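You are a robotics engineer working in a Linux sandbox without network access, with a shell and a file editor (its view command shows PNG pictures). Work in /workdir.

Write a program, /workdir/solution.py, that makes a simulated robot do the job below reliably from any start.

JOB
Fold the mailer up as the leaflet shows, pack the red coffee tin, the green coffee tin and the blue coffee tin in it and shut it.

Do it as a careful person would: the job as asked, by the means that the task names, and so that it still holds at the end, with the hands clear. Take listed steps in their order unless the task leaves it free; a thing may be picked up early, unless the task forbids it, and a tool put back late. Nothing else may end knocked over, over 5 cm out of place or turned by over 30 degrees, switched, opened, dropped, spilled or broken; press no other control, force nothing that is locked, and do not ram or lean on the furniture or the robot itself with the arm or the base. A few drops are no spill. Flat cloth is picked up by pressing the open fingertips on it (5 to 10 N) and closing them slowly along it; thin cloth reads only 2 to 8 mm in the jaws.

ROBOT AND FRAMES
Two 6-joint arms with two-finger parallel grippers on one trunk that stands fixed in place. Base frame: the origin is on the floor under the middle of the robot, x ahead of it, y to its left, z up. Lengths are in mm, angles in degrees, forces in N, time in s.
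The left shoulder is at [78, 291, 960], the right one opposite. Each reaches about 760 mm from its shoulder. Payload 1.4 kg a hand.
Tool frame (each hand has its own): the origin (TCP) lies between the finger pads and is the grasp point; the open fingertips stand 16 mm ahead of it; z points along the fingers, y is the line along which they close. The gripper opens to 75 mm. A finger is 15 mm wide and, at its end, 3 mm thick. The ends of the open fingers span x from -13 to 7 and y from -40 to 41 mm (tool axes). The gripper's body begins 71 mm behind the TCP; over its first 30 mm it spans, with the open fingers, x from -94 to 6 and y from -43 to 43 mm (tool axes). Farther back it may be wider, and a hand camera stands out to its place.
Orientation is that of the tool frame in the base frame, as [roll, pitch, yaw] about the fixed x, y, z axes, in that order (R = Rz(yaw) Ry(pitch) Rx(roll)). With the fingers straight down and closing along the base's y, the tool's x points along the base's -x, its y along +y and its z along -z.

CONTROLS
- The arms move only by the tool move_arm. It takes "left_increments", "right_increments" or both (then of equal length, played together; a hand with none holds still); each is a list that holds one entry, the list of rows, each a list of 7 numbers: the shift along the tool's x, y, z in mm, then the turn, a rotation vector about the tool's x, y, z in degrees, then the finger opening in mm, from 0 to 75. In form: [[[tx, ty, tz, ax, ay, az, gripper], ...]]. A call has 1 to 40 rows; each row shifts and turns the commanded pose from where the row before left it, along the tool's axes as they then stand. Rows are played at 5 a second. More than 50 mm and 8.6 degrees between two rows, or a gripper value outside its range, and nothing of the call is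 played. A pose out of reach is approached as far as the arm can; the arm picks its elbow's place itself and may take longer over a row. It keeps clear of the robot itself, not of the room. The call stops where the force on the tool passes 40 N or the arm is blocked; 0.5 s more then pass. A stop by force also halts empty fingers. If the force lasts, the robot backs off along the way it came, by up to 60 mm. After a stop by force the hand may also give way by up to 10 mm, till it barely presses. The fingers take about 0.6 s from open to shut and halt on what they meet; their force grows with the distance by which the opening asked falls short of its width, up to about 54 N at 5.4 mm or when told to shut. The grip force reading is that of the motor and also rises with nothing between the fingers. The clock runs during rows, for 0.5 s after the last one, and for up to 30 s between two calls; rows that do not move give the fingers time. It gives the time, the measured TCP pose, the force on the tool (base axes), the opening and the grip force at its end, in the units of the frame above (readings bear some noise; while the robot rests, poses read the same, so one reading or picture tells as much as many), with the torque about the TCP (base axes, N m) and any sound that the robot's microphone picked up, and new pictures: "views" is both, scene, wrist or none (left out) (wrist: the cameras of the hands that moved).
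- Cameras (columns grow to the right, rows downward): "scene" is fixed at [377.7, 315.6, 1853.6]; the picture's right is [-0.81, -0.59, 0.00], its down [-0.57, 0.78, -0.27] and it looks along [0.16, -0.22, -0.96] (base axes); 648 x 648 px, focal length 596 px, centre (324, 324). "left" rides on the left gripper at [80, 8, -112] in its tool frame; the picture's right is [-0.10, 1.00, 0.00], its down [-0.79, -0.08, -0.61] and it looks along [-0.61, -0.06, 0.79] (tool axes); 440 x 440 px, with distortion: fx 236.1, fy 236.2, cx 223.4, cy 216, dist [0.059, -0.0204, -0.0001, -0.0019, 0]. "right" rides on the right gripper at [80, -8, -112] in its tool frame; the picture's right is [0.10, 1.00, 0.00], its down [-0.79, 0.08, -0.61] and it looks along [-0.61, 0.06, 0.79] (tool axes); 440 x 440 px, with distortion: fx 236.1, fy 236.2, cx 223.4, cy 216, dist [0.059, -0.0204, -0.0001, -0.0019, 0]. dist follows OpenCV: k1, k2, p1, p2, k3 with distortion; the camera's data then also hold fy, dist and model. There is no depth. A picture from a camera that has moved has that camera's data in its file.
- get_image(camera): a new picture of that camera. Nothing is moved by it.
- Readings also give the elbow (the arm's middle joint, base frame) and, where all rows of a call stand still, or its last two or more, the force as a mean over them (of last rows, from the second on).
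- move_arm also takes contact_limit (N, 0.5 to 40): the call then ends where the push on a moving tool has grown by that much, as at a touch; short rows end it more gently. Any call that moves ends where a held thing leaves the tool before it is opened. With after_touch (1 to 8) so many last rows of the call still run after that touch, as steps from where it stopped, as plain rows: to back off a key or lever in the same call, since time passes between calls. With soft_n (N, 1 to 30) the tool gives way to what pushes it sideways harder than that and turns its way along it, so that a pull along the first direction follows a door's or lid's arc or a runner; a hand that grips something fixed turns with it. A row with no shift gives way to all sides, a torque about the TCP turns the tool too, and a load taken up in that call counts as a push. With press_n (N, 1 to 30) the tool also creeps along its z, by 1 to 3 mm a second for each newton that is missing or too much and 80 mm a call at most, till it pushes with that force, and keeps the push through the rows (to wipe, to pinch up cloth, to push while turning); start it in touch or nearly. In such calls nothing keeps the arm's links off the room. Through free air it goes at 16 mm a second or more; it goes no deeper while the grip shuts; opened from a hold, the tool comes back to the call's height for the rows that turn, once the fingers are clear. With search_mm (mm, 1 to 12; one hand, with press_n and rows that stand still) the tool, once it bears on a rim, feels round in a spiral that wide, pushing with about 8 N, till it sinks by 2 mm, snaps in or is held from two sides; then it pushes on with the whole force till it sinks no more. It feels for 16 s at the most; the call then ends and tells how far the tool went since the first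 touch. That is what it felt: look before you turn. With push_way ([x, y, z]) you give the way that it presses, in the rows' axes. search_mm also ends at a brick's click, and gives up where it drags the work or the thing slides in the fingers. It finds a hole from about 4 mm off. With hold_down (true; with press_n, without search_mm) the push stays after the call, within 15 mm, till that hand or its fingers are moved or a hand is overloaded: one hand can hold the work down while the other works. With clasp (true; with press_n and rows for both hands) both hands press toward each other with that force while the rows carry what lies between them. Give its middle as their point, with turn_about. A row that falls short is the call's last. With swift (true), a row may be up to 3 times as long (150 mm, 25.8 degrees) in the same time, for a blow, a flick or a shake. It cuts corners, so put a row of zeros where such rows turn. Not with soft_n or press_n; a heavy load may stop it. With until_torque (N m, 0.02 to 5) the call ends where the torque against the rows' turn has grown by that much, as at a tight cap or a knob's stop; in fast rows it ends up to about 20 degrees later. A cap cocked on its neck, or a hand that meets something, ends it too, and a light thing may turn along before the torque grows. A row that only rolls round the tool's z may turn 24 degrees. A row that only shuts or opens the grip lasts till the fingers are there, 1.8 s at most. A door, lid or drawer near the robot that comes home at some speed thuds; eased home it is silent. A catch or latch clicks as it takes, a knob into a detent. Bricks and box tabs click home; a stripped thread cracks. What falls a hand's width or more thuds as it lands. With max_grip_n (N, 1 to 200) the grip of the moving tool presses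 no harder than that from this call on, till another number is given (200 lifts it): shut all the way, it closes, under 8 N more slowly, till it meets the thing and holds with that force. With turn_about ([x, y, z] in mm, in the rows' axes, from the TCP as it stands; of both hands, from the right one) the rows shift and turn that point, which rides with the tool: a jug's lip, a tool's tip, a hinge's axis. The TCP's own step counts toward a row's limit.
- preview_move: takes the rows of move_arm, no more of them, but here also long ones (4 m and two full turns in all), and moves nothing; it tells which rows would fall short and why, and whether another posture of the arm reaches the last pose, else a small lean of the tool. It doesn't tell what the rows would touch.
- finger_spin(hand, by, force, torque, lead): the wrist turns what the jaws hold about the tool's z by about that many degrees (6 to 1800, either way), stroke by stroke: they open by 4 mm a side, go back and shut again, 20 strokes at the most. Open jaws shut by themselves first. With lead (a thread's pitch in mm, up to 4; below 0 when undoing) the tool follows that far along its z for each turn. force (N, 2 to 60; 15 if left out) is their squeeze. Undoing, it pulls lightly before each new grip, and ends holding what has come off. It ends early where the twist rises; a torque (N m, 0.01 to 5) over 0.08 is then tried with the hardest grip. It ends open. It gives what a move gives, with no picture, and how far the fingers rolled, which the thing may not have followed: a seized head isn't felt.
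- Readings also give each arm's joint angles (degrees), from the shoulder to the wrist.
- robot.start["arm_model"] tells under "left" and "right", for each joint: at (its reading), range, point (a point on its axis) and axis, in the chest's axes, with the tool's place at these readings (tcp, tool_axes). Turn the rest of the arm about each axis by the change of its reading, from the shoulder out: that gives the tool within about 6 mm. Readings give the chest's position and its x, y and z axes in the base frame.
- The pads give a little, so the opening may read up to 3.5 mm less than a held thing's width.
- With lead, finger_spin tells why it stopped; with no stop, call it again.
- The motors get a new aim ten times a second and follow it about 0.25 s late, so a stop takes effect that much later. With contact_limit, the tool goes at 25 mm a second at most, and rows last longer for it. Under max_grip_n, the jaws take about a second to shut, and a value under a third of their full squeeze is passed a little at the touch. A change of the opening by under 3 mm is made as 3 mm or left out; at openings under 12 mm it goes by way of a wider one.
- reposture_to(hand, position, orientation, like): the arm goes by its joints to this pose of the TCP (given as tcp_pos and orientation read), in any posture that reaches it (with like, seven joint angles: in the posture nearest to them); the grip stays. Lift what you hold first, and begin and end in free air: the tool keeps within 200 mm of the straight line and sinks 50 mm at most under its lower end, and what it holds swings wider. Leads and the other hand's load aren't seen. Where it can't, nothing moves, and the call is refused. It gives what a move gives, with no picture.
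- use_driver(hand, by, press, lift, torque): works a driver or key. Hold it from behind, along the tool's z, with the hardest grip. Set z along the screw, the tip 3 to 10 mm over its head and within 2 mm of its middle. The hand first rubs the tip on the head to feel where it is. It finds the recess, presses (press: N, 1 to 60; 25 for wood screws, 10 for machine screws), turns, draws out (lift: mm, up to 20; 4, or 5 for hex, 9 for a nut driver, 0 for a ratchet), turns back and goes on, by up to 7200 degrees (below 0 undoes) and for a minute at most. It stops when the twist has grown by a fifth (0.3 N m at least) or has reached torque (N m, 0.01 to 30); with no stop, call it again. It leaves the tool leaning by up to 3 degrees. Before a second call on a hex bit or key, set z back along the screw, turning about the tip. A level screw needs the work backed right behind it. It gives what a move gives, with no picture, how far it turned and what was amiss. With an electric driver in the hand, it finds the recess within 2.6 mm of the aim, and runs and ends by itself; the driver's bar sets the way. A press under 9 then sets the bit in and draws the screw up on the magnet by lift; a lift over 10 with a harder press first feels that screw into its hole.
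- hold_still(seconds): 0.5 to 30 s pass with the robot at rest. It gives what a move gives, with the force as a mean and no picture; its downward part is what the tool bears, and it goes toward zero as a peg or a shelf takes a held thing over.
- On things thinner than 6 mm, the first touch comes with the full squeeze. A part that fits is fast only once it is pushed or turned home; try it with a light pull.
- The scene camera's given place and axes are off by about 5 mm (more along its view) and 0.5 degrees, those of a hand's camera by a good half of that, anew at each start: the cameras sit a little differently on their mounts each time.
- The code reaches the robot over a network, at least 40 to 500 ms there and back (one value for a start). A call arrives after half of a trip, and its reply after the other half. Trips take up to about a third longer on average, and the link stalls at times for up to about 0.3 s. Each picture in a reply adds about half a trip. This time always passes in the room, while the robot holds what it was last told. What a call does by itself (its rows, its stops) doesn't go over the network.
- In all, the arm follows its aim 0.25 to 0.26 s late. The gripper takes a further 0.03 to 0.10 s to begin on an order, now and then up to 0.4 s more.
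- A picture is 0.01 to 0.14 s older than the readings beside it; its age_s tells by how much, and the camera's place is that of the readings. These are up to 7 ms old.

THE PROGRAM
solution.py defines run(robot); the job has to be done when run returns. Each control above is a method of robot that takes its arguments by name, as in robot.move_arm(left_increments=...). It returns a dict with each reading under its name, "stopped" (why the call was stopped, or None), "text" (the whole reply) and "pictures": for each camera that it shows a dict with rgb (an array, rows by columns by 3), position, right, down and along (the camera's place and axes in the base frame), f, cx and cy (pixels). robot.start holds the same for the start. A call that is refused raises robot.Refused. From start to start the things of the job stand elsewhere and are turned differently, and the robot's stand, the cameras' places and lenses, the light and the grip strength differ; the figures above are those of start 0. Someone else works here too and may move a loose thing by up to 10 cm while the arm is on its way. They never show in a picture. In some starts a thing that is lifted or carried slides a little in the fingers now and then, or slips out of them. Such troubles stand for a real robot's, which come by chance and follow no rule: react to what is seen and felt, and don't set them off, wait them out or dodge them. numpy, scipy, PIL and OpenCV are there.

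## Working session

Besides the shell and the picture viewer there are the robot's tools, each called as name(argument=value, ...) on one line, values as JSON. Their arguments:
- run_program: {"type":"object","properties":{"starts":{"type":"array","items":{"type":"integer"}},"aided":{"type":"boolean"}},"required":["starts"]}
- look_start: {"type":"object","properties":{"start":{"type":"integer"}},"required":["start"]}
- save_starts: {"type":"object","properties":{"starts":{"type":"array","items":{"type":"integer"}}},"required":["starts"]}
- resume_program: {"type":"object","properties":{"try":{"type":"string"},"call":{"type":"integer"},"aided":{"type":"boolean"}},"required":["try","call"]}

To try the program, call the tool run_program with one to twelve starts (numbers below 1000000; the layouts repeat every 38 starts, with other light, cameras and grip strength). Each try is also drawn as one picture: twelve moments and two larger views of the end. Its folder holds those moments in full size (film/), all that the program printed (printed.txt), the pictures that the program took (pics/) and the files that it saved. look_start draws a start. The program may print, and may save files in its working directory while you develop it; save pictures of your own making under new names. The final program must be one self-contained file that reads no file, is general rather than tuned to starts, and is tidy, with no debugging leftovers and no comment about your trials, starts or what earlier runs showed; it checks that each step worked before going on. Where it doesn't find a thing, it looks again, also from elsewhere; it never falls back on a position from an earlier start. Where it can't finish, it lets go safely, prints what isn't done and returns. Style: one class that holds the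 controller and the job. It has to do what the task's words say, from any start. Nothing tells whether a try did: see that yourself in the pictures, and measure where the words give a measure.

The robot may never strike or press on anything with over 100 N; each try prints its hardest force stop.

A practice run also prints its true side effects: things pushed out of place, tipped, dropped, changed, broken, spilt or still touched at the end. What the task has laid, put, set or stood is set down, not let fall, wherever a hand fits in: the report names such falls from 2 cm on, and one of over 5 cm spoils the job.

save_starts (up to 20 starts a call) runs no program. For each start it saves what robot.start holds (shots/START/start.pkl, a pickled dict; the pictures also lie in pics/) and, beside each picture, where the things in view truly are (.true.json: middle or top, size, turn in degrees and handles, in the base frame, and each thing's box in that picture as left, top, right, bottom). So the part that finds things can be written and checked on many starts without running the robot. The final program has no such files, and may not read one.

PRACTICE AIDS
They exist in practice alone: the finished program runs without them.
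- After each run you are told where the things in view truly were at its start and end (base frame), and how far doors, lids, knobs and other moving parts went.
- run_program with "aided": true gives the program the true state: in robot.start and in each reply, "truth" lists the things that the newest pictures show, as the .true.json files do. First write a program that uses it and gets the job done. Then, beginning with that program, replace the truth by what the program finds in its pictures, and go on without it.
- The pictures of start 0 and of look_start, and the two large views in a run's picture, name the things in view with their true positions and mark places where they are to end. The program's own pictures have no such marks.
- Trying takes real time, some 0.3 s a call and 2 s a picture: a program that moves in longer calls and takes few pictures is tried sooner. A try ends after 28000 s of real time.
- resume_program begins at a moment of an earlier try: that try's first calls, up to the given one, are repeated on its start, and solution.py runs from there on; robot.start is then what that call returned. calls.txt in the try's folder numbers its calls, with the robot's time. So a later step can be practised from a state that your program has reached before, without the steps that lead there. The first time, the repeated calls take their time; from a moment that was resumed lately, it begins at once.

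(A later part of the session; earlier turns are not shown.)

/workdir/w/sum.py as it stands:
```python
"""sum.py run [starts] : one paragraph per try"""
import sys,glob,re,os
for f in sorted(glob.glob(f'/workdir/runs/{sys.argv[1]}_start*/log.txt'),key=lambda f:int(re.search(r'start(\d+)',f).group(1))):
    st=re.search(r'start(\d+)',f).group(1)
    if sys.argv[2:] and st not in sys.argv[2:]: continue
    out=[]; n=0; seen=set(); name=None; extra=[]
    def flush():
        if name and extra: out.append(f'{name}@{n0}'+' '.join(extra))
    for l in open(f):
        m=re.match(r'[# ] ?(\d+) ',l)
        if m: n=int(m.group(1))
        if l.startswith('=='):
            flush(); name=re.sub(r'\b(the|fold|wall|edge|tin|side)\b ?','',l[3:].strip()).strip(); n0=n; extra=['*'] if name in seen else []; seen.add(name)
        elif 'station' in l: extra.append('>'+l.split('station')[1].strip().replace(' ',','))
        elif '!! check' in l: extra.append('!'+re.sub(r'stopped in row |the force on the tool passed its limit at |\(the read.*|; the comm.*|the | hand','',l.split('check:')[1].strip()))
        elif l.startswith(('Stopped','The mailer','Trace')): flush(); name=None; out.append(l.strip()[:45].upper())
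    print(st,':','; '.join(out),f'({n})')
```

```bash
cd /workdir && python3 w/sum.py 053; for s in 9 0 2 7; do echo "--- $s"; grep -n "lift the front" -A14 runs/053_start$s/log.txt | cut -c1-170 | head -45; done
```

```text
0 : lift right inner@33>[390,210,-75] >[390,210,-75]; lift front@70!1 (left): 40 N ; lift front@82*; square back@213>[380,0.0,-100]; lock right@241>[370,60,-90]; pack red@317*; tuck flap@383>[380,60,-80]; THE MAILER IS FOLDED, PACKED AND SHUT. (423)
2 : lift right inner@35>[370,220,-70]; lift front@61!7 (left): 44 N ; lift front@75*; raise front@144>[400,240,-75]; right back ear@171>[390,0.0,-100]; right back ear@191*; right back ear@203*; right back ear@215*; right back ear@227*; right back ear@239*; right back ear@251*; right back ear@263*; STOPPED: COULD NOT FOLD THE RIGHT BACK EAR. N (265)
5 : lift right inner@32>[400,180,-75] >[400,180,-75]; square back@200>[370,40,-95]; tuck flap@353>[390,60,-80] !out of reach; tuck flap@368*; shut lid@400*; shut lid@418*; shut lid@436*; shut lid@454* >[430,10,-100] >[430,10,-100] >[430,10,-100] >[430,10,-100]; shut lid@504* >[440,0.0,-105] >[440,0.0,-105] !4 (left): 40 N ; shut lid@529* >[440,0.0,-105]; shut lid@555*; STOPPED: COULD NOT SHUT THE LID. NOT DONE: SH (557)
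7 : lift right inner@32>[390,160,-75] >[400,140,-80]; lift front@72!2 (left): 42 N ; lift front@88*; raise front@156!4 (left): arm was blocked (forearm on something outside); raise front@166*; square back@231>[380,170,-85]; square back@307*; square front@317*; lock right@327* !8 (right): 40 N ; lock left@354>[410,20,-85] !4 (left): 41 N ; lock left@390* !5 (left): 44 N ; lock left@410* >[410,20,-85] !4 (right): 40 N ; lock left@436* !12 (left): 48 N ; lock left@457* >[410,20,-85] !5 (left): 40 N ; lock left@485* !4 (left): 40 N ; lock left@503* >[410,20,-85] !5 (left): 54 N ; lock left@530*; STOPPED: COULD NOT LOCK THE LEFT SIDE. NOT DO (532)
9 : lift right inner@32>[410,120,-80]; lift front@60!edge slipped from fingers; lift front@72* !edge slipped from fingers; lift front@85* !2 (left): 42 N ; lift front@99* !edge slipped from fingers; lift front@112* !edge slipped from fingers; lift front@125* !edge was missed; lift front@137* !edge slipped from fingers; lift front@150*; STOPPED: COULD NOT LIFT THE FRONT EDGE. NOT D (151)
12 : lift right inner@50>[370,110,-70]; raise front@148>[430,150,-90] >[430,150,-90] >[430,150,-90] !out of reach; raise front@183* !out of reach; raise front@189* !out of reach; raise front@195* !out of reach; raise front@201* !out of reach; raise front@207* !out of reach; raise front@213* !out of reach; raise front@219*; STOPPED: COULD NOT RAISE THE FRONT WALL. NOT  (221)
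13 : lift right inner@32>[380,150,-70]; left front ear@178>[390,90,-85]; lock right@218>[400,70,-75]; left wing@335*; left wing@350*; left wing@365*; left wing@380*; tuck flap@410>[390,60,-80]; shut lid@432>[380,40,-80]; THE MAILER IS FOLDED, PACKED AND SHUT. (462)
14 : lift right inner@32>[400,130,-80]; lift front@60!edge was missed; lift front@73* >[400,130,-80]; square back@217>[370,90,-85]; left wing@354*; left wing@369*; left wing@384*; left wing@399*; left wing@414*; left wing@429*; left wing@444*; STOPPED: COULD NOT FOLD THE LEFT WING. NOT DO (446)
--- 9
41:== lift the front edge
42-  confirm @-0,-1,0
43- 63 lift_edge:22 l [-51 -103 12] e [0.9 -0.4 -1.9] F [-0.8 -0.0 1.2] w66  | @-0,-1,0
44- 64 lift_edge:23 l [-56 -137 -0.1] e [-1.2 -9.4 -0.1] F [-2.8 -7.7 15] w66  | @-0,-1,0
45- 65 lift_edge:27 l [-59 -74 -0.6] e [-2.8 -2.7 -3.5] F [0.5 1.0 21] w66  | @-0,-1,0
46- 66 lift_edge:31 l [-54 -107 -0.7] e [-1.5 -3.3 -3.1] F [0.9 1.0 20] w54  | @-1,-2,0
47- 67 lift_edge:37 l [-59 -66 -7.3] e [-1.2 14 -10] F [-0.7 2.9 27] w15  | @-1,-4,0
48- 68 lift_edge:40 l [-54 -106 32] e [0.5 -5.3 4.5] F [0.5 1.5 1.0] w75  | @-1,-4,0
49- 69 lift_edge:41 l [-53 -100 60] e [1.5 -0.0 -0.7] F [0.1 0.2 -2.3] w75  | @-1,-4,0
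50-  !! check: the edge slipped from the fingers
51- 70 let_go:11 l [-52 -95 112] e [-0.3 0.9 -2.3] F [0.2 1.9 -0.2] w75  | @-1,-4,0
52-# 72 look t=204 [412 107 -84] moved [-0.1 -3.5 0.3] agree 0.82/307 | @-1,-0,-0 WRONG FW:13/0 cpu 1
53:== lift the front edge
54-  confirm @-1,-0,-0
55- 75 lift_edge:22 l [-61 -101 14] e [-0.8 0.3 -0.6] F [0.5 0.4 -0.8] w69  | @-1,-0,-0
56- 76 lift_edge:23 l [-65 -135 -0.3] e [-1.1 -7.5 -0.3] F [-2.5 -5.3 9.5] w69  | @-1,-0,-0
57- 77 lift_edge:27 l [-69 -67 0.6] e [-4.3 -1.2 -3.3] F [0.4 5.0 20] w68  | @-1,-0,-0
58- 78 lift_edge:27 l [-71 -69 -2.3] e [-1.4 -1.3 -1.9] F [0.3 1.7 24] w68  | @-1,-0,-0
59- 79 lift_edge:31 l [-65 -104 -2.2] e [-1.2 -2.2 -1.6] F [-1.3 1.5 27] w62  | @-1,-1,-0
60- 80 lift_edge:37 l [-71 -60 -7.4] e [-0.4 13 -7.0] F [-2.3 3.7 26] w23  | @-1,-2,-0
61- 81 lift_edge:40 l [-64 -100 30] e [1.8 -4.2 3.8] F [-0.1 -2.5 2.3] w75  | @-0,-3,-0
62- 82 lift_edge:41 l [-64 -96 59] e [1.3 0.3 -1.4] F [0.2 3.1 -0.7] w75  | @-0,-3,-0
63-  !! check: the edge slipped from the fingers
64- 83 let_go:11 l [-63 -91 110] e [-0.0 -0.3 -2.5] F [-0.6 0.6 -1.6] w75  | @-0,-3,-0
65-# 85 look t=237 [409 106 -84] moved [0.2 -3.2 0.5] agree 0.82/316 | @-0,0,-1 WRONG FW:14/0 cpu 1
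66:== lift the front edge
67- 88 lift_edge:22 l [-43 -102 13] e [-0.5 0.6 -1.2] F [0.1 0.3 0.8] w66  | @-0,0,-1
68- 89 lift_edge:23 l [-47 -136 -1.0] e [-1.3 -8.7 -1.0] F [-0.5 -5.0 12] w66  | @-0,0,-1
69- 90 lift_edge:27 l [-51 -73 -1.2] e [-3.6 -2.7 -3.6] F [-2.5 5.6 22] w65  | @-0,0,-1
70- 91 lift_edge:27 l [-52 -74 -3.0] e [-1.0 -0.7 -0.9] F [-1.8 3.8 31] w66  | @-0,0,-1
71- 92 lift_edge:27 l [-53 -74 -3.3] e [-0.2 0.2 0.7] F [-0.9 1.1 33] w66  | @-0,0,-1
72- 93 lift_edge:31 l [-48 -105 -3.2] e [-0.2 1.7 0.1] F [-2.1 0.1 34] w58  | @-1,-1,0
73-  !! check: stopped in row 2 (left hand): the force on the tool passed its limit at 42 N (the readings are from after the stop); the commanded pose is now the measured
74- 94 lift_edge:37 l [-50 -72 0.5] e [0.0 0.0 0.0] F [-2.0 -1.8 20] w57  | @1,-0,-1
75-  !! ['stops so far: 1, the hardest at 42 N', 'stopped in row 2 (left hand): the force on the tool passed its limit at 42 N (the readings are from after the stop); the
76- 95 let_go:11 l [-66 -110 92] e [-3.2 -6.1 -5.8] F [1.1 -0.6 -1.9] w75  | @-0,1,-1
77-# 99 look t=270 [410 106 -84] moved [0.5 0.9 -0.1] agree 0.82/314 | @-1,0,-1 WRONG FW:13/0 cpu 1
78:== lift the front edge
79-  confirm @-1,0,-1
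80- 102 lift_edge:22 l [-53 -102 15] e [-1.7 -0.8 0.8] F [0.1 0.2 1.4] w69  | @-1,0,-1
81- 103 lift_edge:23 l [-56 -136 -0.0] e [-1.3 -8.4 -0.0] F [-4.0 -6.3 15] w69  | @-1,0,-1
82- 104 lift_edge:27 l [-59 -68 1.8] e [-2.8 -1.2 -2.0] F [0.4 7.8 19] w68  | @-1,0,-1
83- 105 lift_edge:27 l [-60 -69 -0.7] e [-1.0 -1.1 -1.5] F [-0.1 2.7 20] w68  | @-1,0,-1
84- 106 lift_edge:31 l [-55 -103 -1.1] e [-1.4 -0.8 -2.2] F [0.7 2.7 21] w62  | @-1,-1,-1
85- 107 lift_edge:37 l [-61 -56 -9.0] e [-0.5 16 -9.8] F [-0.4 3.6 23] w17  | @-1,-4,0
--- 0
54:== lift the front edge
55-  confirm @1,-0,0
56- 73 lift_edge:22 l [-55 -104 14] e [0.1 -1.2 0.3] F [0.9 -0.0 0.6] w66  | @1,-0,0
57- 74 lift_edge:23 l [-54 -136 -1.8] e [0.7 -7.9 -1.8] F [-1.2 -7.1 0.7] w67  | @1,-0,0
58- 75 lift_edge:27 l [-55 -71 1.5] e [-0.3 -1.1 -1.0] F [0.2 -1.7 25] w66  | @-0,0,0
59-  !! check: stopped in row 1 (left hand): the force on the tool passed its limit at 40 N (the readings are from after the stop); the commanded pose is now the measured
60- 76 lift_edge:31 l [-54 -103 0.1] e [0.0 0.0 0.0] F [0.3 -1.4 26] w63  | @0,-2,0
61-  !! ['stops so far: 1, the hardest at 40 N', 'stopped in row 1 (left hand): the force on the tool passed its limit at 40 N (the readings are from after the stop); the
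62- 77 let_go:11 l [-56 -108 98] e [-1.3 -1.1 -2.2] F [-0.1 0.9 -1.7] w75  | @-0,-1,0
63- 78 let_go:11 r [616 -324 302] e [0.6 0.4 -0.1] F [1.6 -0.5 1.2] w0  | @-0,-1,0
64-# 82 look t=229 [388 210 -76] moved [-0.4 -1.0 -0.1] agree 0.80/296 | @0,0,0  cpu 1
65:== lift the front edge
66- 85 lift_edge:22 l [-64 -102 14] e [-0.2 -1.1 0.3] F [-1.4 -1.6 0.4] w69  | @0,0,0
67- 86 lift_edge:23 l [-61 -133 -1.2] e [2.8 -4.8 -1.2] F [0.9 -4.9 1.4] w69  | @0,0,0
68- 87 lift_edge:27 l [-61 -64 2.9] e [0.9 -0.0 -0.6] F [0.6 1.2 17] w69  | @0,0,0
69- 88 lift_edge:31 l [-61 -99 0.4] e [0.8 -0.8 -0.7] F [-0.2 -1.1 19] w67  | @1,-2,0
70- 89 lift_edge:37 l [-64 -69 5.3] e [-2.9 -3.3 1.9] F [-1.0 -3.9 27] w63  | @1,-2,0 FW=42
71- 90 lift_edge:40 l [-61 -95 31] e [0.0 -3.1 1.4] F [1.1 1.0 0.2] w75  | @1,-2,0 FW=16
72- 91 lift_edge:41 l [-61 -93 62] e [-0.4 -1.2 -1.4] F [0.8 -1.6 -1.5] w75  | @1,-2,0
73-# 93 look t=261 [386 210 -76] moved [-0.2 -1.9 0.1] agree 0.83/314 | @1,-0,0  cpu 1
74-== lift the left inner edge
75-  confirm @1,-0,0
76- 96 lift_edge:22 l [-214 -0.4 14] e [-0.8 -0.4 0.6] F [0.8 0.3 0.4] w64  | @1,-0,0
77- 97 lift_edge:23 l [-240 1.7 -0.5] e [-2.7 1.7 -0.5] F [-5.2 0.8 3.6] w64  | @1,-0,0
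78- 98 lift_edge:27 l [-178 -1.2 2.3] e [-2.2 -2.1 -2.5] F [6.9 -1.0 21] w63  | @1,-0,0
79- 99 lift_edge:27 l [-178 -0.8 1.5] e [0.5 0.4 0.1] F [0.2 -0.0 24] w64  | @1,-0,0
--- 2
40:== lift the front edge
41-  confirm @1,0,-0
42- 64 lift_edge:22 l [-52 -104 12] e [2.6 -1.5 -1.1] F [-0.9 0.9 0.7] w67  | @1,0,-0
43- 65 lift_edge:23 l [-56 -139 -0.3] e [-0.6 -12 -0.3] F [-0.7 -6.5 16] w67  | @1,0,-0
44- 66 lift_edge:27 l [-56 -75 0.9] e [0.4 -1.7 -1.8] F [0.6 6.0 25] w66  | @1,0,-0
45- 67 lift_edge:27 l [-56 -75 -0.2] e [-0.2 -0.4 -0.2] F [-1.0 0.7 26] w66  | @1,0,-0
46- 68 lift_edge:31 l [-58 -108 -1.7] e [-1.7 0.4 -0.9] F [0.1 -0.7 28] w57  | @0,-3,-0
47-  !! check: stopped in row 7 (left hand): the force on the tool passed its limit at 44 N (the readings are from after the stop); the commanded pose is now the measured
48- 69 lift_edge:37 l [-62 -86 3.2] e [0.0 0.0 0.0] F [0.4 0.7 4.4] w55  | @0,-3,-0
49-  !! ['stops so far: 1, the hardest at 44 N', 'stopped in row 7 (left hand): the force on the tool passed its limit at 44 N (the readings are from after the stop); the
50- 70 let_go:11 l [-57 -94 104] e [2.6 5.1 -5.1] F [-0.2 0.7 -1.9] w75  | @0,-1,-0 FW=2
51- 71 let_go:11 r [642 -273 299] e [0.5 0.8 -1.0] F [0.8 0.4 0.6] w0  | @0,-1,-0
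52-# 75 look t=232 [363 214 -79] moved [0.4 -0.7 -0.3] agree 0.77/194 | @0,0,0 WRONG FW:10/2 cpu 1
53:== lift the front edge
54- 78 lift_edge:22 l [-64 -102 13] e [0.1 -1.0 -0.6] F [0.3 -0.8 0.8] w69  | @0,0,0
55- 79 lift_edge:23 l [-63 -126 -0.1] e [1.3 1.3 -0.1] F [-0.2 -4.6 4.7] w69  | @1,4,0
56- 80 lift_edge:27 l [-60 -58 5.5] e [2.4 -0.9 -0.8] F [-2.2 5.7 14] w68  | @1,4,0
57- 81 lift_edge:27 l [-60 -60 3.6] e [0.5 -1.4 -0.9] F [-1.2 6.0 16] w68  | @1,4,0
58- 82 lift_edge:27 l [-59 -60 2.1] e [0.6 -0.2 -0.6] F [0.9 5.3 20] w68  | @1,4,0
59- 83 lift_edge:27 l [-59 -60 1.1] e [0.6 -0.4 -0.0] F [1.9 4.5 24] w68  | @1,4,0
60- 84 lift_edge:31 l [-61 -95 0.3] e [0.2 -0.2 0.1] F [0.8 0.8 23] w67  | @1,4,0
61- 85 lift_edge:37 l [-60 -65 6.1] e [-1.0 -4.0 5.0] F [1.5 0.4 31] w59  | @1,5,0 FW=45
62- 86 lift_edge:40 l [-61 -92 31] e [0.0 -5.5 2.4] F [0.9 0.7 -0.6] w75  | @1,4,0 FW=16
63- 87 lift_edge:41 l [-61 -89 60] e [0.1 -2.0 -2.4] F [-0.1 -1.3 -0.2] w75  | @1,4,0
64-# 89 look t=271 [367 215 -79] moved [0.4 4.3 -0.2] agree 0.78/210 | @0,-0,0  cpu 1
65-== lift the left inner edge
66- 92 lift_edge:22 l [-214 0.2 14] e [-1.0 0.2 0.3] F [0.9 -0.9 -0.0] w64  | @0,-0,0
67- 93 lift_edge:23 l [-245 0.8 0.5] e [-8.4 0.8 0.5] F [-6.1 1.7 11] w64  | @0,-0,0
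--- 7
60:== lift the front edge
61-  confirm @1,-0,0
62- 75 lift_edge:22 l [-53 -104 14] e [2.4 -1.3 0.2] F [0.1 -0.3 1.1] w66  | @1,-0,0
63- 76 lift_edge:23 l [-55 -138 1.1] e [0.2 -10 1.1] F [2.3 -5.0 16] w66  | @1,-0,0
64- 77 lift_edge:27 l [-56 -73 3.0] e [-0.1 -1.5 -1.3] F [-1.0 5.3 22] w65  | @1,-0,0
65- 78 lift_edge:27 l [-56 -74 1.5] e [0.0 -0.2 -0.5] F [-0.1 5.3 25] w65  | @1,-0,0
66- 79 lift_edge:27 l [-56 -74 0.4] e [-0.5 -0.2 -0.2] F [0.3 1.1 26] w65  | @1,-0,0
67- 80 lift_edge:31 l [-56 -106 -0.3] e [-0.6 0.2 -0.5] F [1.3 1.8 27] w59  | @1,-2,0
68- 81 lift_edge:37 l [-58 -79 7.7] e [-1.5 -1.7 7.1] F [-0.2 1.3 35] w58  | @1,-2,0 FW=40
69-  !! check: stopped in row 2 (left hand): the force on the tool passed its limit at 42 N (the readings are from after the stop); the commanded pose is now the measured
70- 82 lift_edge:40 l [-58 -108 33] e [0.0 0.0 0.0] F [-0.5 -2.7 3.6] w72  | @-1,-5,1 FW=11
71-  !! ['stops so far: 1, the hardest at 42 N', 'stopped in row 2 (left hand): the force on the tool passed its limit at 42 N (the readings are from after the stop); the
72- 83 let_go:11 l [-50 -90 74] e [3.0 8.1 -12] F [1.7 2.1 -1.1] w75  | @-1,-5,1
73- 84 let_go:11 r [578 -269 302] e [-0.2 -0.7 -0.9] F [0.6 0.7 1.0] w75  | @-1,-5,1
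74-# 88 look t=270 [394 147 -80] moved [-0.9 -5.0 0.3] agree 0.82/358 | @0,-0,1  cpu 1
75:== lift the front edge
76- 91 lift_edge:22 l [-64 -102 13] e [0.0 -0.7 -0.4] F [-0.2 0.6 1.4] w70  | @0,-0,1
77- 92 lift_edge:23 l [-65 -137 1.0] e [-0.5 -9.6 1.0] F [3.0 -5.4 11] w70  | @0,-0,1
78- 93 lift_edge:27 l [-64 -70 2.9] e [0.6 -1.4 -1.7] F [0.0 6.7 21] w69  | @0,-0,1
79- 94 lift_edge:27 l [-63 -70 1.8] e [0.9 -0.2 -0.2] F [1.4 5.1 27] w69  | @0,-0,1
80- 95 lift_edge:27 l [-64 -70 1.5] e [-0.5 -0.0 0.7] F [0.2 0.9 27] w69  | @0,-0,1
81- 96 lift_edge:31 l [-65 -103 0.5] e [-0.5 1.6 0.1] F [0.8 0.4 26] w60  | @1,-2,1
82- 97 lift_edge:37 l [-66 -76 6.6] e [-1.7 -3.1 5.9] F [3.1 2.0 36] w59  | @1,-2,1 FW=53
83- 98 lift_edge:40 l [-65 -101 32] e [-0.3 -5.7 6.1] F [1.6 2.7 2.2] w75  | @-2,-6,1 FW=23
84- 99 lift_edge:41 l [-65 -95 60] e [0.3 0.4 -0.4] F [1.1 -0.5 -2.2] w75  | @-2,-6,1
85-# 101 look t=308 [388 148 -80] moved [-2.1 -4.9 0.1] agree 0.82/351 | @0,-1,1  cpu 1
86-== lift the left inner edge
87-  confirm @0,-1,1
88- 104 lift_edge:22 l [-211 -1.4 13] e [2.0 -1.4 0.1] F [0.1 -1.0 1.5] w64  | @0,-1,1
89- 105 lift_edge:23 l [-243 -0.8 0.7] e [-5.6 -0.8 0.7] F [-6.9 1.2 8.1] w65  | @0,-1,1
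```

View /workdir/runs/053_start0/film.png

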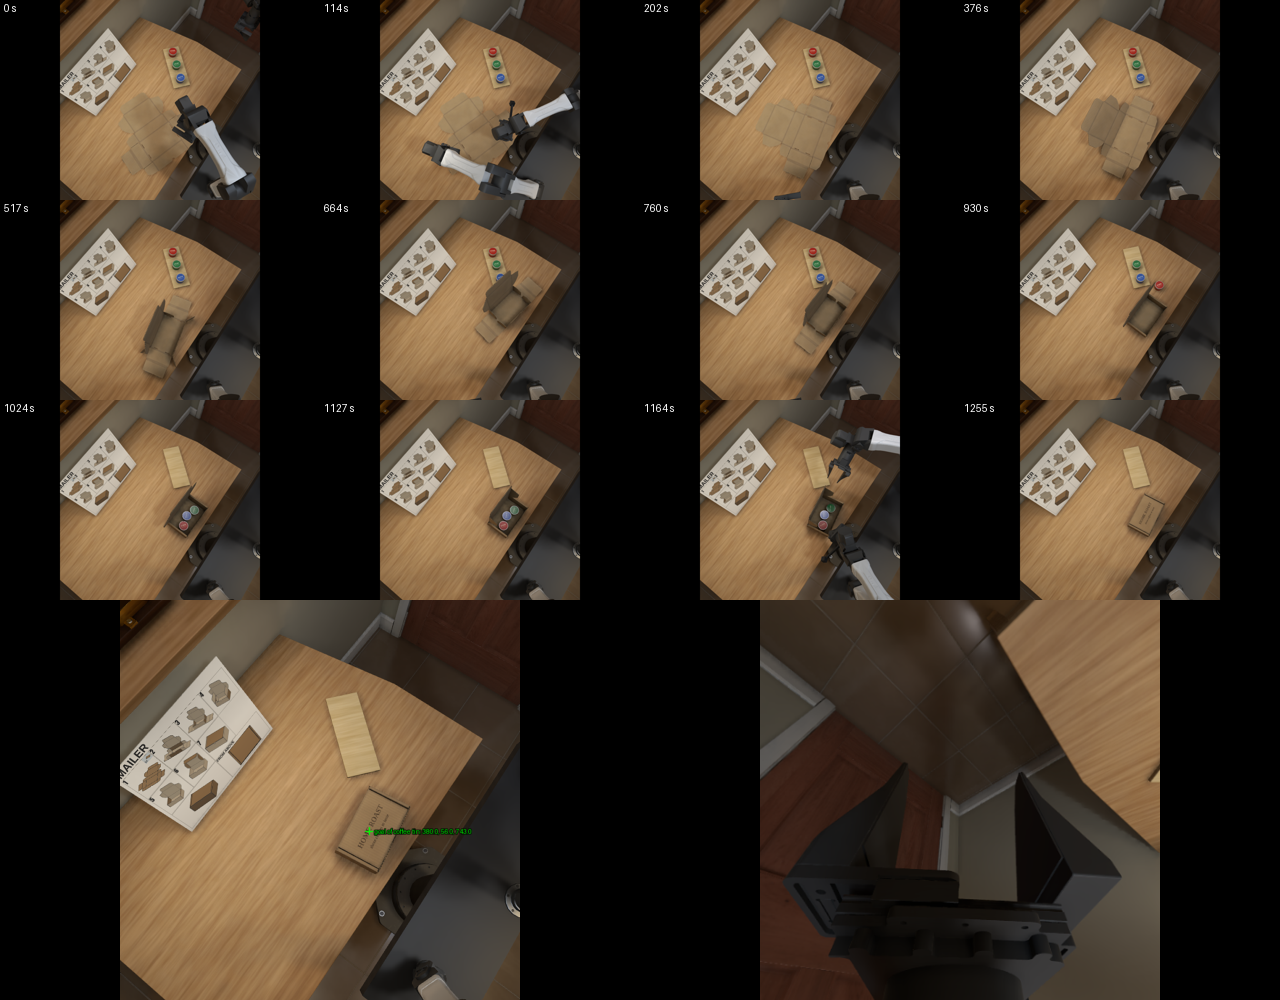

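```bash
cd /workdir && grep -n "def lift_edge" -A48 w/p_bak7/g_steps.py | cut -c1-150; grep -h "lift_edge:\|== lift\|check: the edge" runs/051_start{0,5,13,14}/log.txt | cut -c1-120 | grep -v ":2[0-2] \|:3[89] \|:4[0-9] " | head -90
```

```text
93:    def lift_edge(self, name):
94-        """Bends a flat panel up a little: one finger pins the card while the other rolls its edge up."""
95-        edge, out = np.array([*EDGES[name], 0.]), PANELS[name].out
96-        axis, roll = np.cross(out, Z), 42
97-
98-        def hold(hand, across, ahead):
99-            R = rot(axis, -4.3) @ axes(-across * sin(ahead) - Z * cos(ahead), across)
100-            inner = np.array([np.interp(ahead, [-10, -5, 5, 10], [-1, 2.5, 2.5, 6]), -np.sign(R[:, 1] @ out) * 37.5, 14])
101-            T = tip_at(edge + 7 * out, R, inner * [1, -1, 1])
102-            rolled = about(edge - 65 * out, axis, roll + 4) @ T
103-            room = min(self.room(hand, A, 75, 45) for A in (T, shift(0, 0, 70) @ T, rolled, shift(0, 0, 30) @ rolled))
104-            return min(room, 12) - .2 * abs(ahead) + .001 * reach_margin(hand, self.place @ T), hand, T, inner
105-
106-        _, hand, T, inner = max((hold(h, across, ahead) for h in HANDS for across in (axis, -axis)
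107-                                 for ahead in range(-30, 31, 5)), key=lambda h: h[0])
108-        outer = inner * [1, -1, 1]
109-        self.travel({hand: shift(0, 0, 70) @ T}, 75)
110-        self.confirm()
111-        self.go({hand: [shift(0, 0, 10) @ T]}, rest=1)
112-        self.go({hand: [T, Way(T, 75, -10 * Z, outer)]}, step=3, rest=1)
113-        for _ in range(4):
114-            T = self.now(hand)
115-            self.go({hand: [Way(about(carry(T, outer), axis, .6) @ T, 75, -22 * Z, inner)]}, step=5, rest=1)
116-            force, torque = self.load(hand)
117-            if 1000 * dot(torque, axis) < -10 * max(force[2], 1):
118-                break
119-        self.go({hand: [Way(grip=0)]}, rest=6, max_grip_n=11)
120-        self.check(self.width(hand) > 55, 'the edge was missed')
121-        inner = inner * [1, self.width(hand) / 75, 1]
122-        pivot = np.r_[carry(self.now(hand), inner)[:2], carry(self.aim(hand), inner)[2]]
123-        T = tip_at(pivot, self.now(hand)[:3, :3], inner)
124-        self.expect({name: 12}, 4)
125-        self.go({hand: [Way(about(pivot, axis, a) @ T, 0, -force * Z, inner)
126-                        for a, force in ((0, 24), (12, 24), (roll, 26))]}, turn=2.5)
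127-        held, T = self.width(hand) > 50, self.aim(hand)
128-        self.go({hand: [Way(T, 75), shift(0, 0, 6) @ T]}, step=12, rest=1, max_grip_n=200)
129-        self.go({hand: [shift(0, 0, 35) @ T, shift(0, 0, 70) @ T]})
130-        self.check(held, 'the edge slipped from the fingers')
131-        self.done.add(name)
132-
133-    def behind_back(self, angle, out, radius=None):
134-        """The left fingertip behind the back wall, or behind the lid that hangs on it."""
135-        radius = radius or np.interp(angle, [40, 90, 120, 143], [134, 150, 145, 120])
136-        R = across_jaws('left', np.interp(angle, [30, 90, 130], [52, 40, 30]),
137-                        np.interp(angle, [15, 45, 80], [25, 15, 0]), np.interp(angle, [90, 150], [0, 10]))
138-        return tip_at([-out, 66.5 + radius * cos(angle), 1.5 + radius * sin(angle)], R)
139-
140-    def raise_back(self):
141-        """Gets a finger under the lid by its lifted wing and swings the back wall up."""
== lift the right inner edge
 61 lift_edge:23 l [245 -1.0 2.2] e [7.8 -1.0 2.2] F [6.4 0.3 9.8] w64  | @-0,-1,0
 62 lift_edge:27 l [182 -5.1 3.8] e [1.2 -3.8 -2.4] F [-3.4 1.0 22] w64  | @-0,-1,0
 63 lift_edge:27 l [182 -5.0 2.9] e [-0.3 0.1 0.0] F [1.5 0.2 25] w64  | @-0,-1,0
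 64 lift_edge:31 l [212 -1.7 2.5] e [-2.6 -0.4 0.1] F [-0.4 0.3 25] w57  | @1,-0,0
 65 lift_edge:37 l [180 -8.1 0.6] e [-2.6 -2.8 -2.2] F [1.7 2.0 29] w57  | @1,-0,0 RIW=41
== lift the front edge
 73 lift_edge:23 l [-53 -136 -1.3] e [1.6 -8.2 -1.3] F [-0.7 -5.4 1.6] w67  | @0,-0,-0
 74 lift_edge:27 l [-54 -70 2.5] e [0.0 -0.3 -0.1] F [1.5 0.6 20] w66  | @0,-0,-0
 75 lift_edge:31 l [-54 -104 0.4] e [-0.1 -0.8 -0.2] F [0.9 -1.6 23] w64  | @-0,-2,1
 76 lift_edge:37 l [-52 -58 -6.3] e [1.6 13 -8.8] F [-2.9 -0.1 22] w20  | @0,-4,1
  !! check: the edge slipped from the fingers
== lift the front edge
 86 lift_edge:23 l [-60 -131 -0.5] e [3.9 -3.4 -0.5] F [1.8 -4.5 -0.1] w69  | @0,-0,0
 87 lift_edge:27 l [-57 -63 3.0] e [3.4 -0.8 -1.9] F [0.4 1.9 16] w69  | @0,-0,0
 88 lift_edge:31 l [-57 -98 0.5] e [3.4 -1.3 -1.7] F [-0.0 0.4 15] w67  | @-0,-1,0
 89 lift_edge:37 l [-60 -69 5.4] e [-3.0 -4.4 0.6] F [-1.8 -4.7 22] w62  | @-0,-1,0 FW=41
== lift the left inner edge
 97 lift_edge:23 l [-238 0.3 -0.1] e [-1.4 0.3 -0.1] F [-3.9 1.2 5.2] w64  | @1,-0,0
 98 lift_edge:27 l [-177 -1.7 2.6] e [-1.9 -1.4 -2.2] F [5.1 -0.1 18] w63  | @1,-0,0
 99 lift_edge:27 l [-175 -2.0 2.0] e [1.7 -0.3 0.2] F [-0.4 -0.4 23] w64  | @1,-0,0
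 100 lift_edge:31 l [-206 -1.9 0.7] e [2.2 -0.1 0.1] F [-0.5 0.4 24] w62  | @1,-0,0
 101 lift_edge:37 l [-178 -2.4 4.0] e [-2.8 -0.4 2.3] F [-1.4 -1.0 28] w58  | @1,-0,0 LIW=42
== lift the left wing edge
 109 lift_edge:23 l [-152 193 0.1] e [-3.0 -1.9 0.1] F [-4.9 1.4 7.8] w57  | @0,-1,0
 110 lift_edge:27 l [-99 192 0.6] e [-3.9 -1.4 -3.9] F [2.3 1.3 22] w57  | @0,-1,0
 111 lift_edge:27 l [-97 190 -0.6] e [2.4 -1.6 -0.3] F [-0.4 1.2 25] w57  | @0,-1,0
 112 lift_edge:31 l [-126 194 -0.6] e [1.9 -1.4 -0.4] F [0.5 1.1 23] w54  | @0,-1,0
 113 lift_edge:37 l [-100 190 0.8] e [-1.4 -0.1 1.1] F [-0.9 -1.1 28] w50  | @0,-1,0 LWG=42
== lift the right inner edge
 49 lift_edge:23 r [240 -3.1 -0.9] e [3.1 -3.1 -0.9] F [3.4 -0.7 5.0] w64  | @-1,1,-0
 50 lift_edge:27 r [180 -5.5 -1.7] e [3.9 -2.2 -5.9] F [-4.9 -0.1 21] w63  | @-1,1,-0
 51 lift_edge:27 r [178 -7.5 -3.7] e [-1.9 -1.9 -1.1] F [0.1 -2.0 28] w64  | @-1,1,-0
 52 lift_edge:31 r [211 -2.4 -3.2] e [-1.4 -0.6 -0.6] F [-0.1 0.1 27] w60  | @0,1,-0
 53 lift_edge:37 r [184 -7.1 -1.8] e [3.1 -0.9 0.8] F [0.0 -1.8 31] w56  | @0,1,-0 RIW=41
== lift the front edge
 61 lift_edge:23 l [-56 -137 1.8] e [-0.5 -9.4 1.8] F [-1.2 -6.6 11] w66  | @0,1,-0
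 62 lift_edge:27 l [-54 -72 4.0] e [2.2 -0.9 -1.3] F [-0.9 5.3 22] w65  | @0,1,-0
 63 lift_edge:27 l [-53 -72 3.5] e [1.0 -0.1 0.5] F [-1.3 4.1 24] w65  | @0,1,-0
 64 lift_edge:27 l [-53 -72 3.5] e [0.1 0.1 0.9] F [0.6 1.1 24] w66  | @0,1,-0
 65 lift_edge:31 l [-54 -103 2.3] e [0.1 2.2 0.6] F [0.4 0.4 24] w57  | @0,-2,-0
 66 lift_edge:37 l [-59 -77 7.4] e [-5.5 -2.9 5.0] F [1.9 2.5 36] w57  | @0,-2,-0 FW=40
== lift the left inner edge
 74 lift_edge:23 l [-242 -1.7 0.7] e [-4.7 -1.7 0.7] F [-5.4 0.1 7.9] w64  | @0,1,-0
 75 lift_edge:27 l [-180 -3.1 2.4] e [-1.7 -0.7 -2.4] F [2.8 -0.2 25] w63  | @0,1,-0
 76 lift_edge:27 l [-178 -4.3 2.2] e [1.3 -1.2 0.8] F [-2.3 0.1 30] w64  | @0,1,-0
 77 lift_edge:31 l [-209 -5.2 0.5] e [2.7 -2.1 -0.2] F [-1.2 0.6 30] w61  | @0,1,-0
 78 lift_edge:37 l [-182 -4.3 6.1] e [-3.1 1.1 4.7] F [1.3 2.5 33] w56  | @0,1,-0 LIW=43
== lift the left wing edge
 86 lift_edge:23 l [-151 192 0.2] e [-1.5 -2.8 0.2] F [-5.3 -2.0 7.1] w57  | @-0,2,0
 87 lift_edge:27 l [-97 190 -0.2] e [-3.5 -2.3 -4.5] F [4.3 2.1 20] w56  | @-0,2,0
 88 lift_edge:27 l [-95 189 -0.9] e [2.1 -1.1 0.0] F [0.1 -0.4 25] w56  | @-0,2,0
 89 lift_edge:31 l [-124 192 -0.9] e [1.8 -1.0 -0.3] F [0.2 0.7 26] w56  | @-0,2,0
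 90 lift_edge:37 l [-98 189 1.1] e [-2.1 1.0 2.1] F [-0.2 2.4 27] w50  | @-0,2,0 LWG=42
== lift the right inner edge
 51 lift_edge:23 r [242 -2.3 0.4] e [4.7 -2.3 0.4] F [6.0 -1.1 6.0] w64  | @1,1,-0
 52 lift_edge:27 r [182 -4.5 0.1] e [3.8 -1.8 -4.8] F [-4.8 -1.6 21] w64  | @1,1,-0
 53 lift_edge:27 r [181 -6.1 -1.9] e [-0.4 -1.6 -1.1] F [-1.0 -1.6 27] w64  | @1,1,-0
 54 lift_edge:31 r [213 -1.6 -1.6] e [-0.8 -0.9 -0.7] F [-1.7 -0.2 27] w60  | @2,1,-0
 55 lift_edge:37 r [186 -4.9 1.3] e [2.9 0.5 2.2] F [-0.4 -1.3 32] w57  | @2,1,-0 RIW=41
== lift the front edge
 63 lift_edge:23 l [-57 -134 0.8] e [-1.5 -6.7 0.8] F [0.5 -5.6 6.4] w66  | @0,0,-0
 64 lift_edge:27 l [-57 -71 2.6] e [-0.0 -2.3 -2.5] F [-0.6 5.4 19] w66  | @0,0,-0
 65 lift_edge:27 l [-58 -70 1.3] e [-0.3 0.1 -0.4] F [0.8 3.5 23] w66  | @0,0,-0
 66 lift_edge:27 l [-58 -70 0.9] e [-0.5 0.6 0.6] F [0.6 0.9 24] w66  | @0,0,-0
 67 lift_edge:27 l [-59 -70 0.6] e [-1.0 0.3 0.5] F [1.8 -1.9 25] w66  | @-1,0,-0
 68 lift_edge:31 l [-58 -102 -0.2] e [-0.5 1.3 0.2] F [0.7 -1.1 26] w62  | @0,0,-0
 69 lift_edge:37 l [-60 -74 4.8] e [-1.0 -3.3 4.8] F [1.4 0.9 35] w59  | @0,0,-0 FW=41
== lift the left inner edge
 77 lift_edge:23 l [-240 0.4 -0.1] e [-2.9 0.4 -0.1] F [-5.0 -0.2 5.9] w64  | @0,1,-0
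 78 lift_edge:27 l [-178 -0.4 2.5] e [-2.1 -0.4 -2.5] F [6.0 -0.1 21] w63  | @0,1,-0
 79 lift_edge:27 l [-178 -0.2 1.9] e [0.5 0.3 0.3] F [1.6 1.3 26] w63  | @0,1,-0
 80 lift_edge:31 l [-210 -0.5 0.7] e [0.3 0.2 0.2] F [2.3 -0.0 25] w62  | @0,1,-0
 81 lift_edge:37 l [-181 -1.8 3.7] e [-2.0 -1.8 2.1] F [-0.4 -0.8 29] w58  | @0,1,-0 LIW=41
== lift the left wing edge
 89 lift_edge:23 l [-156 194 0.0] e [-7.2 -0.9 0.0] F [-5.5 1.9 7.6] w58  | @1,1,0
 90 lift_edge:27 l [-103 193 -1.1] e [-3.8 -1.9 -4.7] F [1.1 1.6 23] w57  | @1,1,0
 91 lift_edge:27 l [-102 192 -2.4] e [1.4 -0.7 -0.5] F [-0.6 -0.6 25] w57  | @1,1,0
 92 lift_edge:31 l [-130 195 -1.9] e [1.9 -0.4 -0.7] F [0.7 0.3 26] w51  | @-0,1,0
 93 lift_edge:37 l [-105 190 -2.8] e [-0.9 -1.7 -0.8] F [-1.7 -2.0 28] w50  | @-0,1,0 LWG=41
```

```bash
cd /workdir && for d in runs/0[34]?_start* runs/050*; do [ -f $d/log.txt ] || continue; n=$(grep -c "== lift" $d/log.txt); [ $n -gt 0 ] && echo "$d lifts=$n $(grep -c 'check: the edge' $d/log.txt)"; done; grep -h "lift_edge:\|== lift\|check: the edge" runs/050_start{0,13,14}/log.txt | cut -c1-120 | grep -v ":1[0-8] \|:3[5-9] \|:4[0-9] " | head -75
```

```text
runs/049_start14 lifts=1 0
runs/050_start0 lifts=4 0
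runs/050_start13 lifts=1 0
runs/050_start14 lifts=4 3
== lift the right inner edge
 56 lift_edge:19 l [247 -1.4 2.0] e [1.9 -1.4 2.0] F [-1.5 -1.1 14] w75  | @-0,-1,0
 57 lift_edge:22 l [172 -3.9 4.4] e [0.1 -2.4 -1.9] F [-6.0 2.0 25] w74  | @-0,-1,0
 58 lift_edge:22 l [172 -3.7 3.7] e [-0.5 0.2 0.1] F [-1.1 2.6 26] w74  | @-0,-1,0
 59 lift_edge:26 l [208 -4.3 2.2] e [-1.5 -0.2 -0.1] F [-1.9 1.1 27] w67  | @3,-0,0
 60 lift_edge:32 l [175 -6.3 0.1] e [-0.1 -2.3 -3.4] F [1.0 1.5 27] w62  | @2,-0,0 RIW=41 RWT=3
== lift the front edge
 68 lift_edge:19 l [-54 -137 0.6] e [0.8 -1.2 0.6] F [1.1 0.5 20] w75  | @1,-1,0
 69 lift_edge:22 l [-54 -64 2.9] e [0.5 -1.7 -1.9] F [-1.1 8.4 26] w74  | @1,-1,0
 70 lift_edge:22 l [-54 -64 0.6] e [0.1 -0.5 -1.5] F [0.2 1.7 28] w74  | @1,-1,0
 71 lift_edge:26 l [-56 -102 -0.4] e [-1.1 -0.4 -1.4] F [0.0 0.3 27] w67  | @0,-3,0
 72 lift_edge:32 l [-56 -68 6.8] e [-0.9 -0.1 4.8] F [1.9 2.1 34] w64  | @0,-3,0 FW=45
== lift the left inner edge
 80 lift_edge:19 l [-245 0.0 -0.6] e [0.4 0.0 -0.6] F [0.1 -1.0 15] w75  | @0,-0,0
 81 lift_edge:22 l [-170 -1.1 1.9] e [-0.6 -1.6 -2.0] F [4.3 -0.3 26] w74  | @0,-0,0
 82 lift_edge:22 l [-169 -2.3 1.7] e [1.7 -1.2 0.5] F [-0.7 1.0 30] w75  | @0,-0,0
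 83 lift_edge:26 l [-205 -1.7 0.1] e [2.6 -0.2 0.1] F [0.2 -0.0 30] w69  | @0,-0,0
 84 lift_edge:32 l [-174 -1.3 2.6] e [-3.4 0.1 1.5] F [0.1 -0.2 30] w62  | @0,-0,0 LIW=44 LWT=2
== lift the left wing edge
 92 lift_edge:19 l [-157 197 -0.9] e [0.2 1.7 -0.9] F [0.8 0.3 16] w74  | @0,-1,-0
 93 lift_edge:22 l [-83 193 -0.9] e [-0.7 -3.6 -4.5] F [3.4 1.2 27] w74  | @0,-1,-0
 94 lift_edge:22 l [-81 191 -4.5] e [1.7 -2.0 -2.8] F [-1.0 -1.6 27] w74  | @0,-1,-0
 95 lift_edge:26 l [-117 195 -4.3] e [3.6 -1.5 -2.8] F [-0.6 -1.2 27] w69  | @-1,-1,-0
 96 lift_edge:32 l [-88 194 -1.7] e [-6.0 2.4 0.1] F [0.3 1.7 27] w56  | @-1,-1,-0 LWG=52
== lift the right inner edge
== lift the right inner edge
 47 lift_edge:19 r [245 0.6 -0.2] e [-0.2 0.6 -0.2] F [-0.1 0.5 10] w74  | @-0,1,0
 48 lift_edge:22 r [172 -1.6 2.4] e [1.7 -2.2 -2.5] F [-7.6 0.5 18] w74  | @-0,1,0
 49 lift_edge:22 r [171 -3.2 0.6] e [-0.4 -1.6 -1.0] F [-3.3 -0.5 21] w74  | @-0,1,0
 50 lift_edge:22 r [170 -4.2 0.4] e [-1.6 -1.1 0.6] F [-0.3 0.4 22] w75  | @-0,1,0
 51 lift_edge:26 r [207 0.3 0.2] e [-2.0 -0.2 0.3] F [-0.2 -0.2 22] w69  | @1,1,0
 52 lift_edge:32 r [176 -1.7 1.8] e [3.4 1.7 2.0] F [0.3 0.3 28] w62  | @-0,1,0 RIW=42 RWT=3
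== lift the front edge
 60 lift_edge:19 l [-55 -136 0.4] e [-0.1 -0.3 0.4] F [0.9 -0.5 10] w75  | @-0,1,0
 61 lift_edge:22 l [-55 -63 3.5] e [0.5 -2.3 -2.0] F [-0.9 6.7 19] w74  | @-0,1,0
 62 lift_edge:22 l [-54 -63 2.4] e [1.2 -0.0 -0.4] F [1.6 6.7 25] w74  | @-0,1,0
 63 lift_edge:22 l [-52 -64 1.1] e [1.2 -0.1 -0.5] F [1.8 6.9 28] w74  | @-0,1,0
 64 lift_edge:22 l [-54 -63 1.1] e [-1.1 0.4 0.9] F [0.3 -0.3 26] w75  | @-0,1,0
 65 lift_edge:26 l [-55 -99 0.2] e [-1.1 1.7 0.7] F [1.4 1.2 25] w67  | @-0,-1,0
 66 lift_edge:32 l [-52 -58 -1.7] e [1.5 8.2 -1.9] F [0.9 2.2 26] w40  | @-0,-1,0 FW=3
  !! check: the edge slipped from the fingers
 76 lift_edge:19 l [-53 -137 -0.0] e [1.7 -1.4 -0.0] F [2.4 0.1 16] w74  | @0,0,0
 77 lift_edge:22 l [-53 -65 2.6] e [0.6 -2.3 -1.8] F [0.3 8.3 24] w74  | @0,0,0
 78 lift_edge:22 l [-51 -64 1.1] e [1.4 0.2 -0.6] F [0.1 2.8 24] w74  | @0,0,0
 79 lift_edge:22 l [-53 -64 0.4] e [-1.8 0.4 0.1] F [1.4 0.8 27] w74  | @0,0,0
 80 lift_edge:26 l [-54 -100 -0.4] e [-0.9 1.5 -0.2] F [0.3 0.1 27] w66  | @0,-1,0
 81 lift_edge:32 l [-53 -70 5.1] e [-0.8 -3.1 4.8] F [1.5 2.4 32] w59  | @0,0,0 FW=44
== lift the left inner edge
 89 lift_edge:19 l [-245 0.4 -0.2] e [0.3 0.4 -0.2] F [0.5 -1.4 10] w75  | @-0,1,0
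 90 lift_edge:22 l [-172 0.6 2.2] e [-1.7 0.4 -2.6] F [4.8 -0.2 19] w74  | @-0,1,0
 91 lift_edge:22 l [-171 0.4 2.1] e [0.6 -0.1 0.7] F [-0.2 1.7 23] w75  | @-0,1,0
 92 lift_edge:26 l [-207 -0.1 0.8] e [2.0 -0.2 0.3] F [0.6 1.2 23] w70  | @-0,1,0
 93 lift_edge:32 l [-173 -1.7 3.5] e [-1.4 -2.1 2.2] F [0.3 0.2 30] w65  | @-0,1,0 LIW=36 LWT=11
== lift the left wing edge
 101 lift_edge:19 l [-157 197 0.5] e [0.4 1.9 0.5] F [0.7 3.3 9.3] w75  | @-1,0,0
 102 lift_edge:22 l [-84 191 -0.5] e [-1.9 -5.5 -6.2] F [3.8 0.2 20] w74  | @-1,0,0
 103 lift_edge:22 l [-82 191 -1.1] e [1.2 -0.5 0.1] F [-0.1 0.5 24] w75  | @-1,0,0
 104 lift_edge:26 l [-120 195 -0.6] e [1.5 -0.4 -0.0] F [0.9 -0.6 24] w72  | @-1,0,0
 105 lift_edge:32 l [-66 189 -14] e [17 -1.8 -12] F [5.6 1.4 22] w19  | @-3,0,0
  !! check: the edge slipped from the fingers
 114 lift_edge:19 l [-157 195 -0.2] e [0.0 -0.2 -0.2] F [0.5 -1.7 11] w75  | @0,0,-0
 115 lift_edge:22 l [-84 190 -0.7] e [-2.3 -4.7 -5.5] F [5.5 2.1 22] w74  | @0,0,-0
 116 lift_edge:22 l [-84 189 -2.1] e [0.8 -0.6 -0.6] F [1.2 0.7 25] w74  | @0,0,-0
 117 lift_edge:26 l [-121 194 -1.8] e [1.2 -0.7 -0.9] F [1.4 -1.2 25] w71  | @-1,0,-0
 118 lift_edge:32 l [-73 188 -11] e [13 -0.9 -9.1] F [3.8 -1.5 25] w33  | @-2,0,-0
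  !! check: the edge slipped from the fingers
 127 lift_edge:19 l [-157 196 0.5] e [0.1 0.9 0.5] F [0.1 2.7 9.5] w75  | @-0,0,-0
 128 lift_edge:22 l [-85 192 -0.2] e [-2.6 -3.9 -5.3] F [2.1 0.6 19] w74  | @-0,0,-0
 129 lift_edge:22 l [-83 192 -1.3] e [1.5 -0.4 -0.3] F [0.3 -0.9 23] w75  | @-0,0,-0
 130 lift_edge:26 l [-120 196 -0.8] e [1.7 -0.3 -0.7] F [0.6 0.3 23] w70  | @-0,0,-0
 131 lift_edge:32 l [-89 190 -3.2] e [-3.8 -1.3 -2.2] F [-1.3 1.3 23] w54  | @1,-0,-0 LWG=46
```

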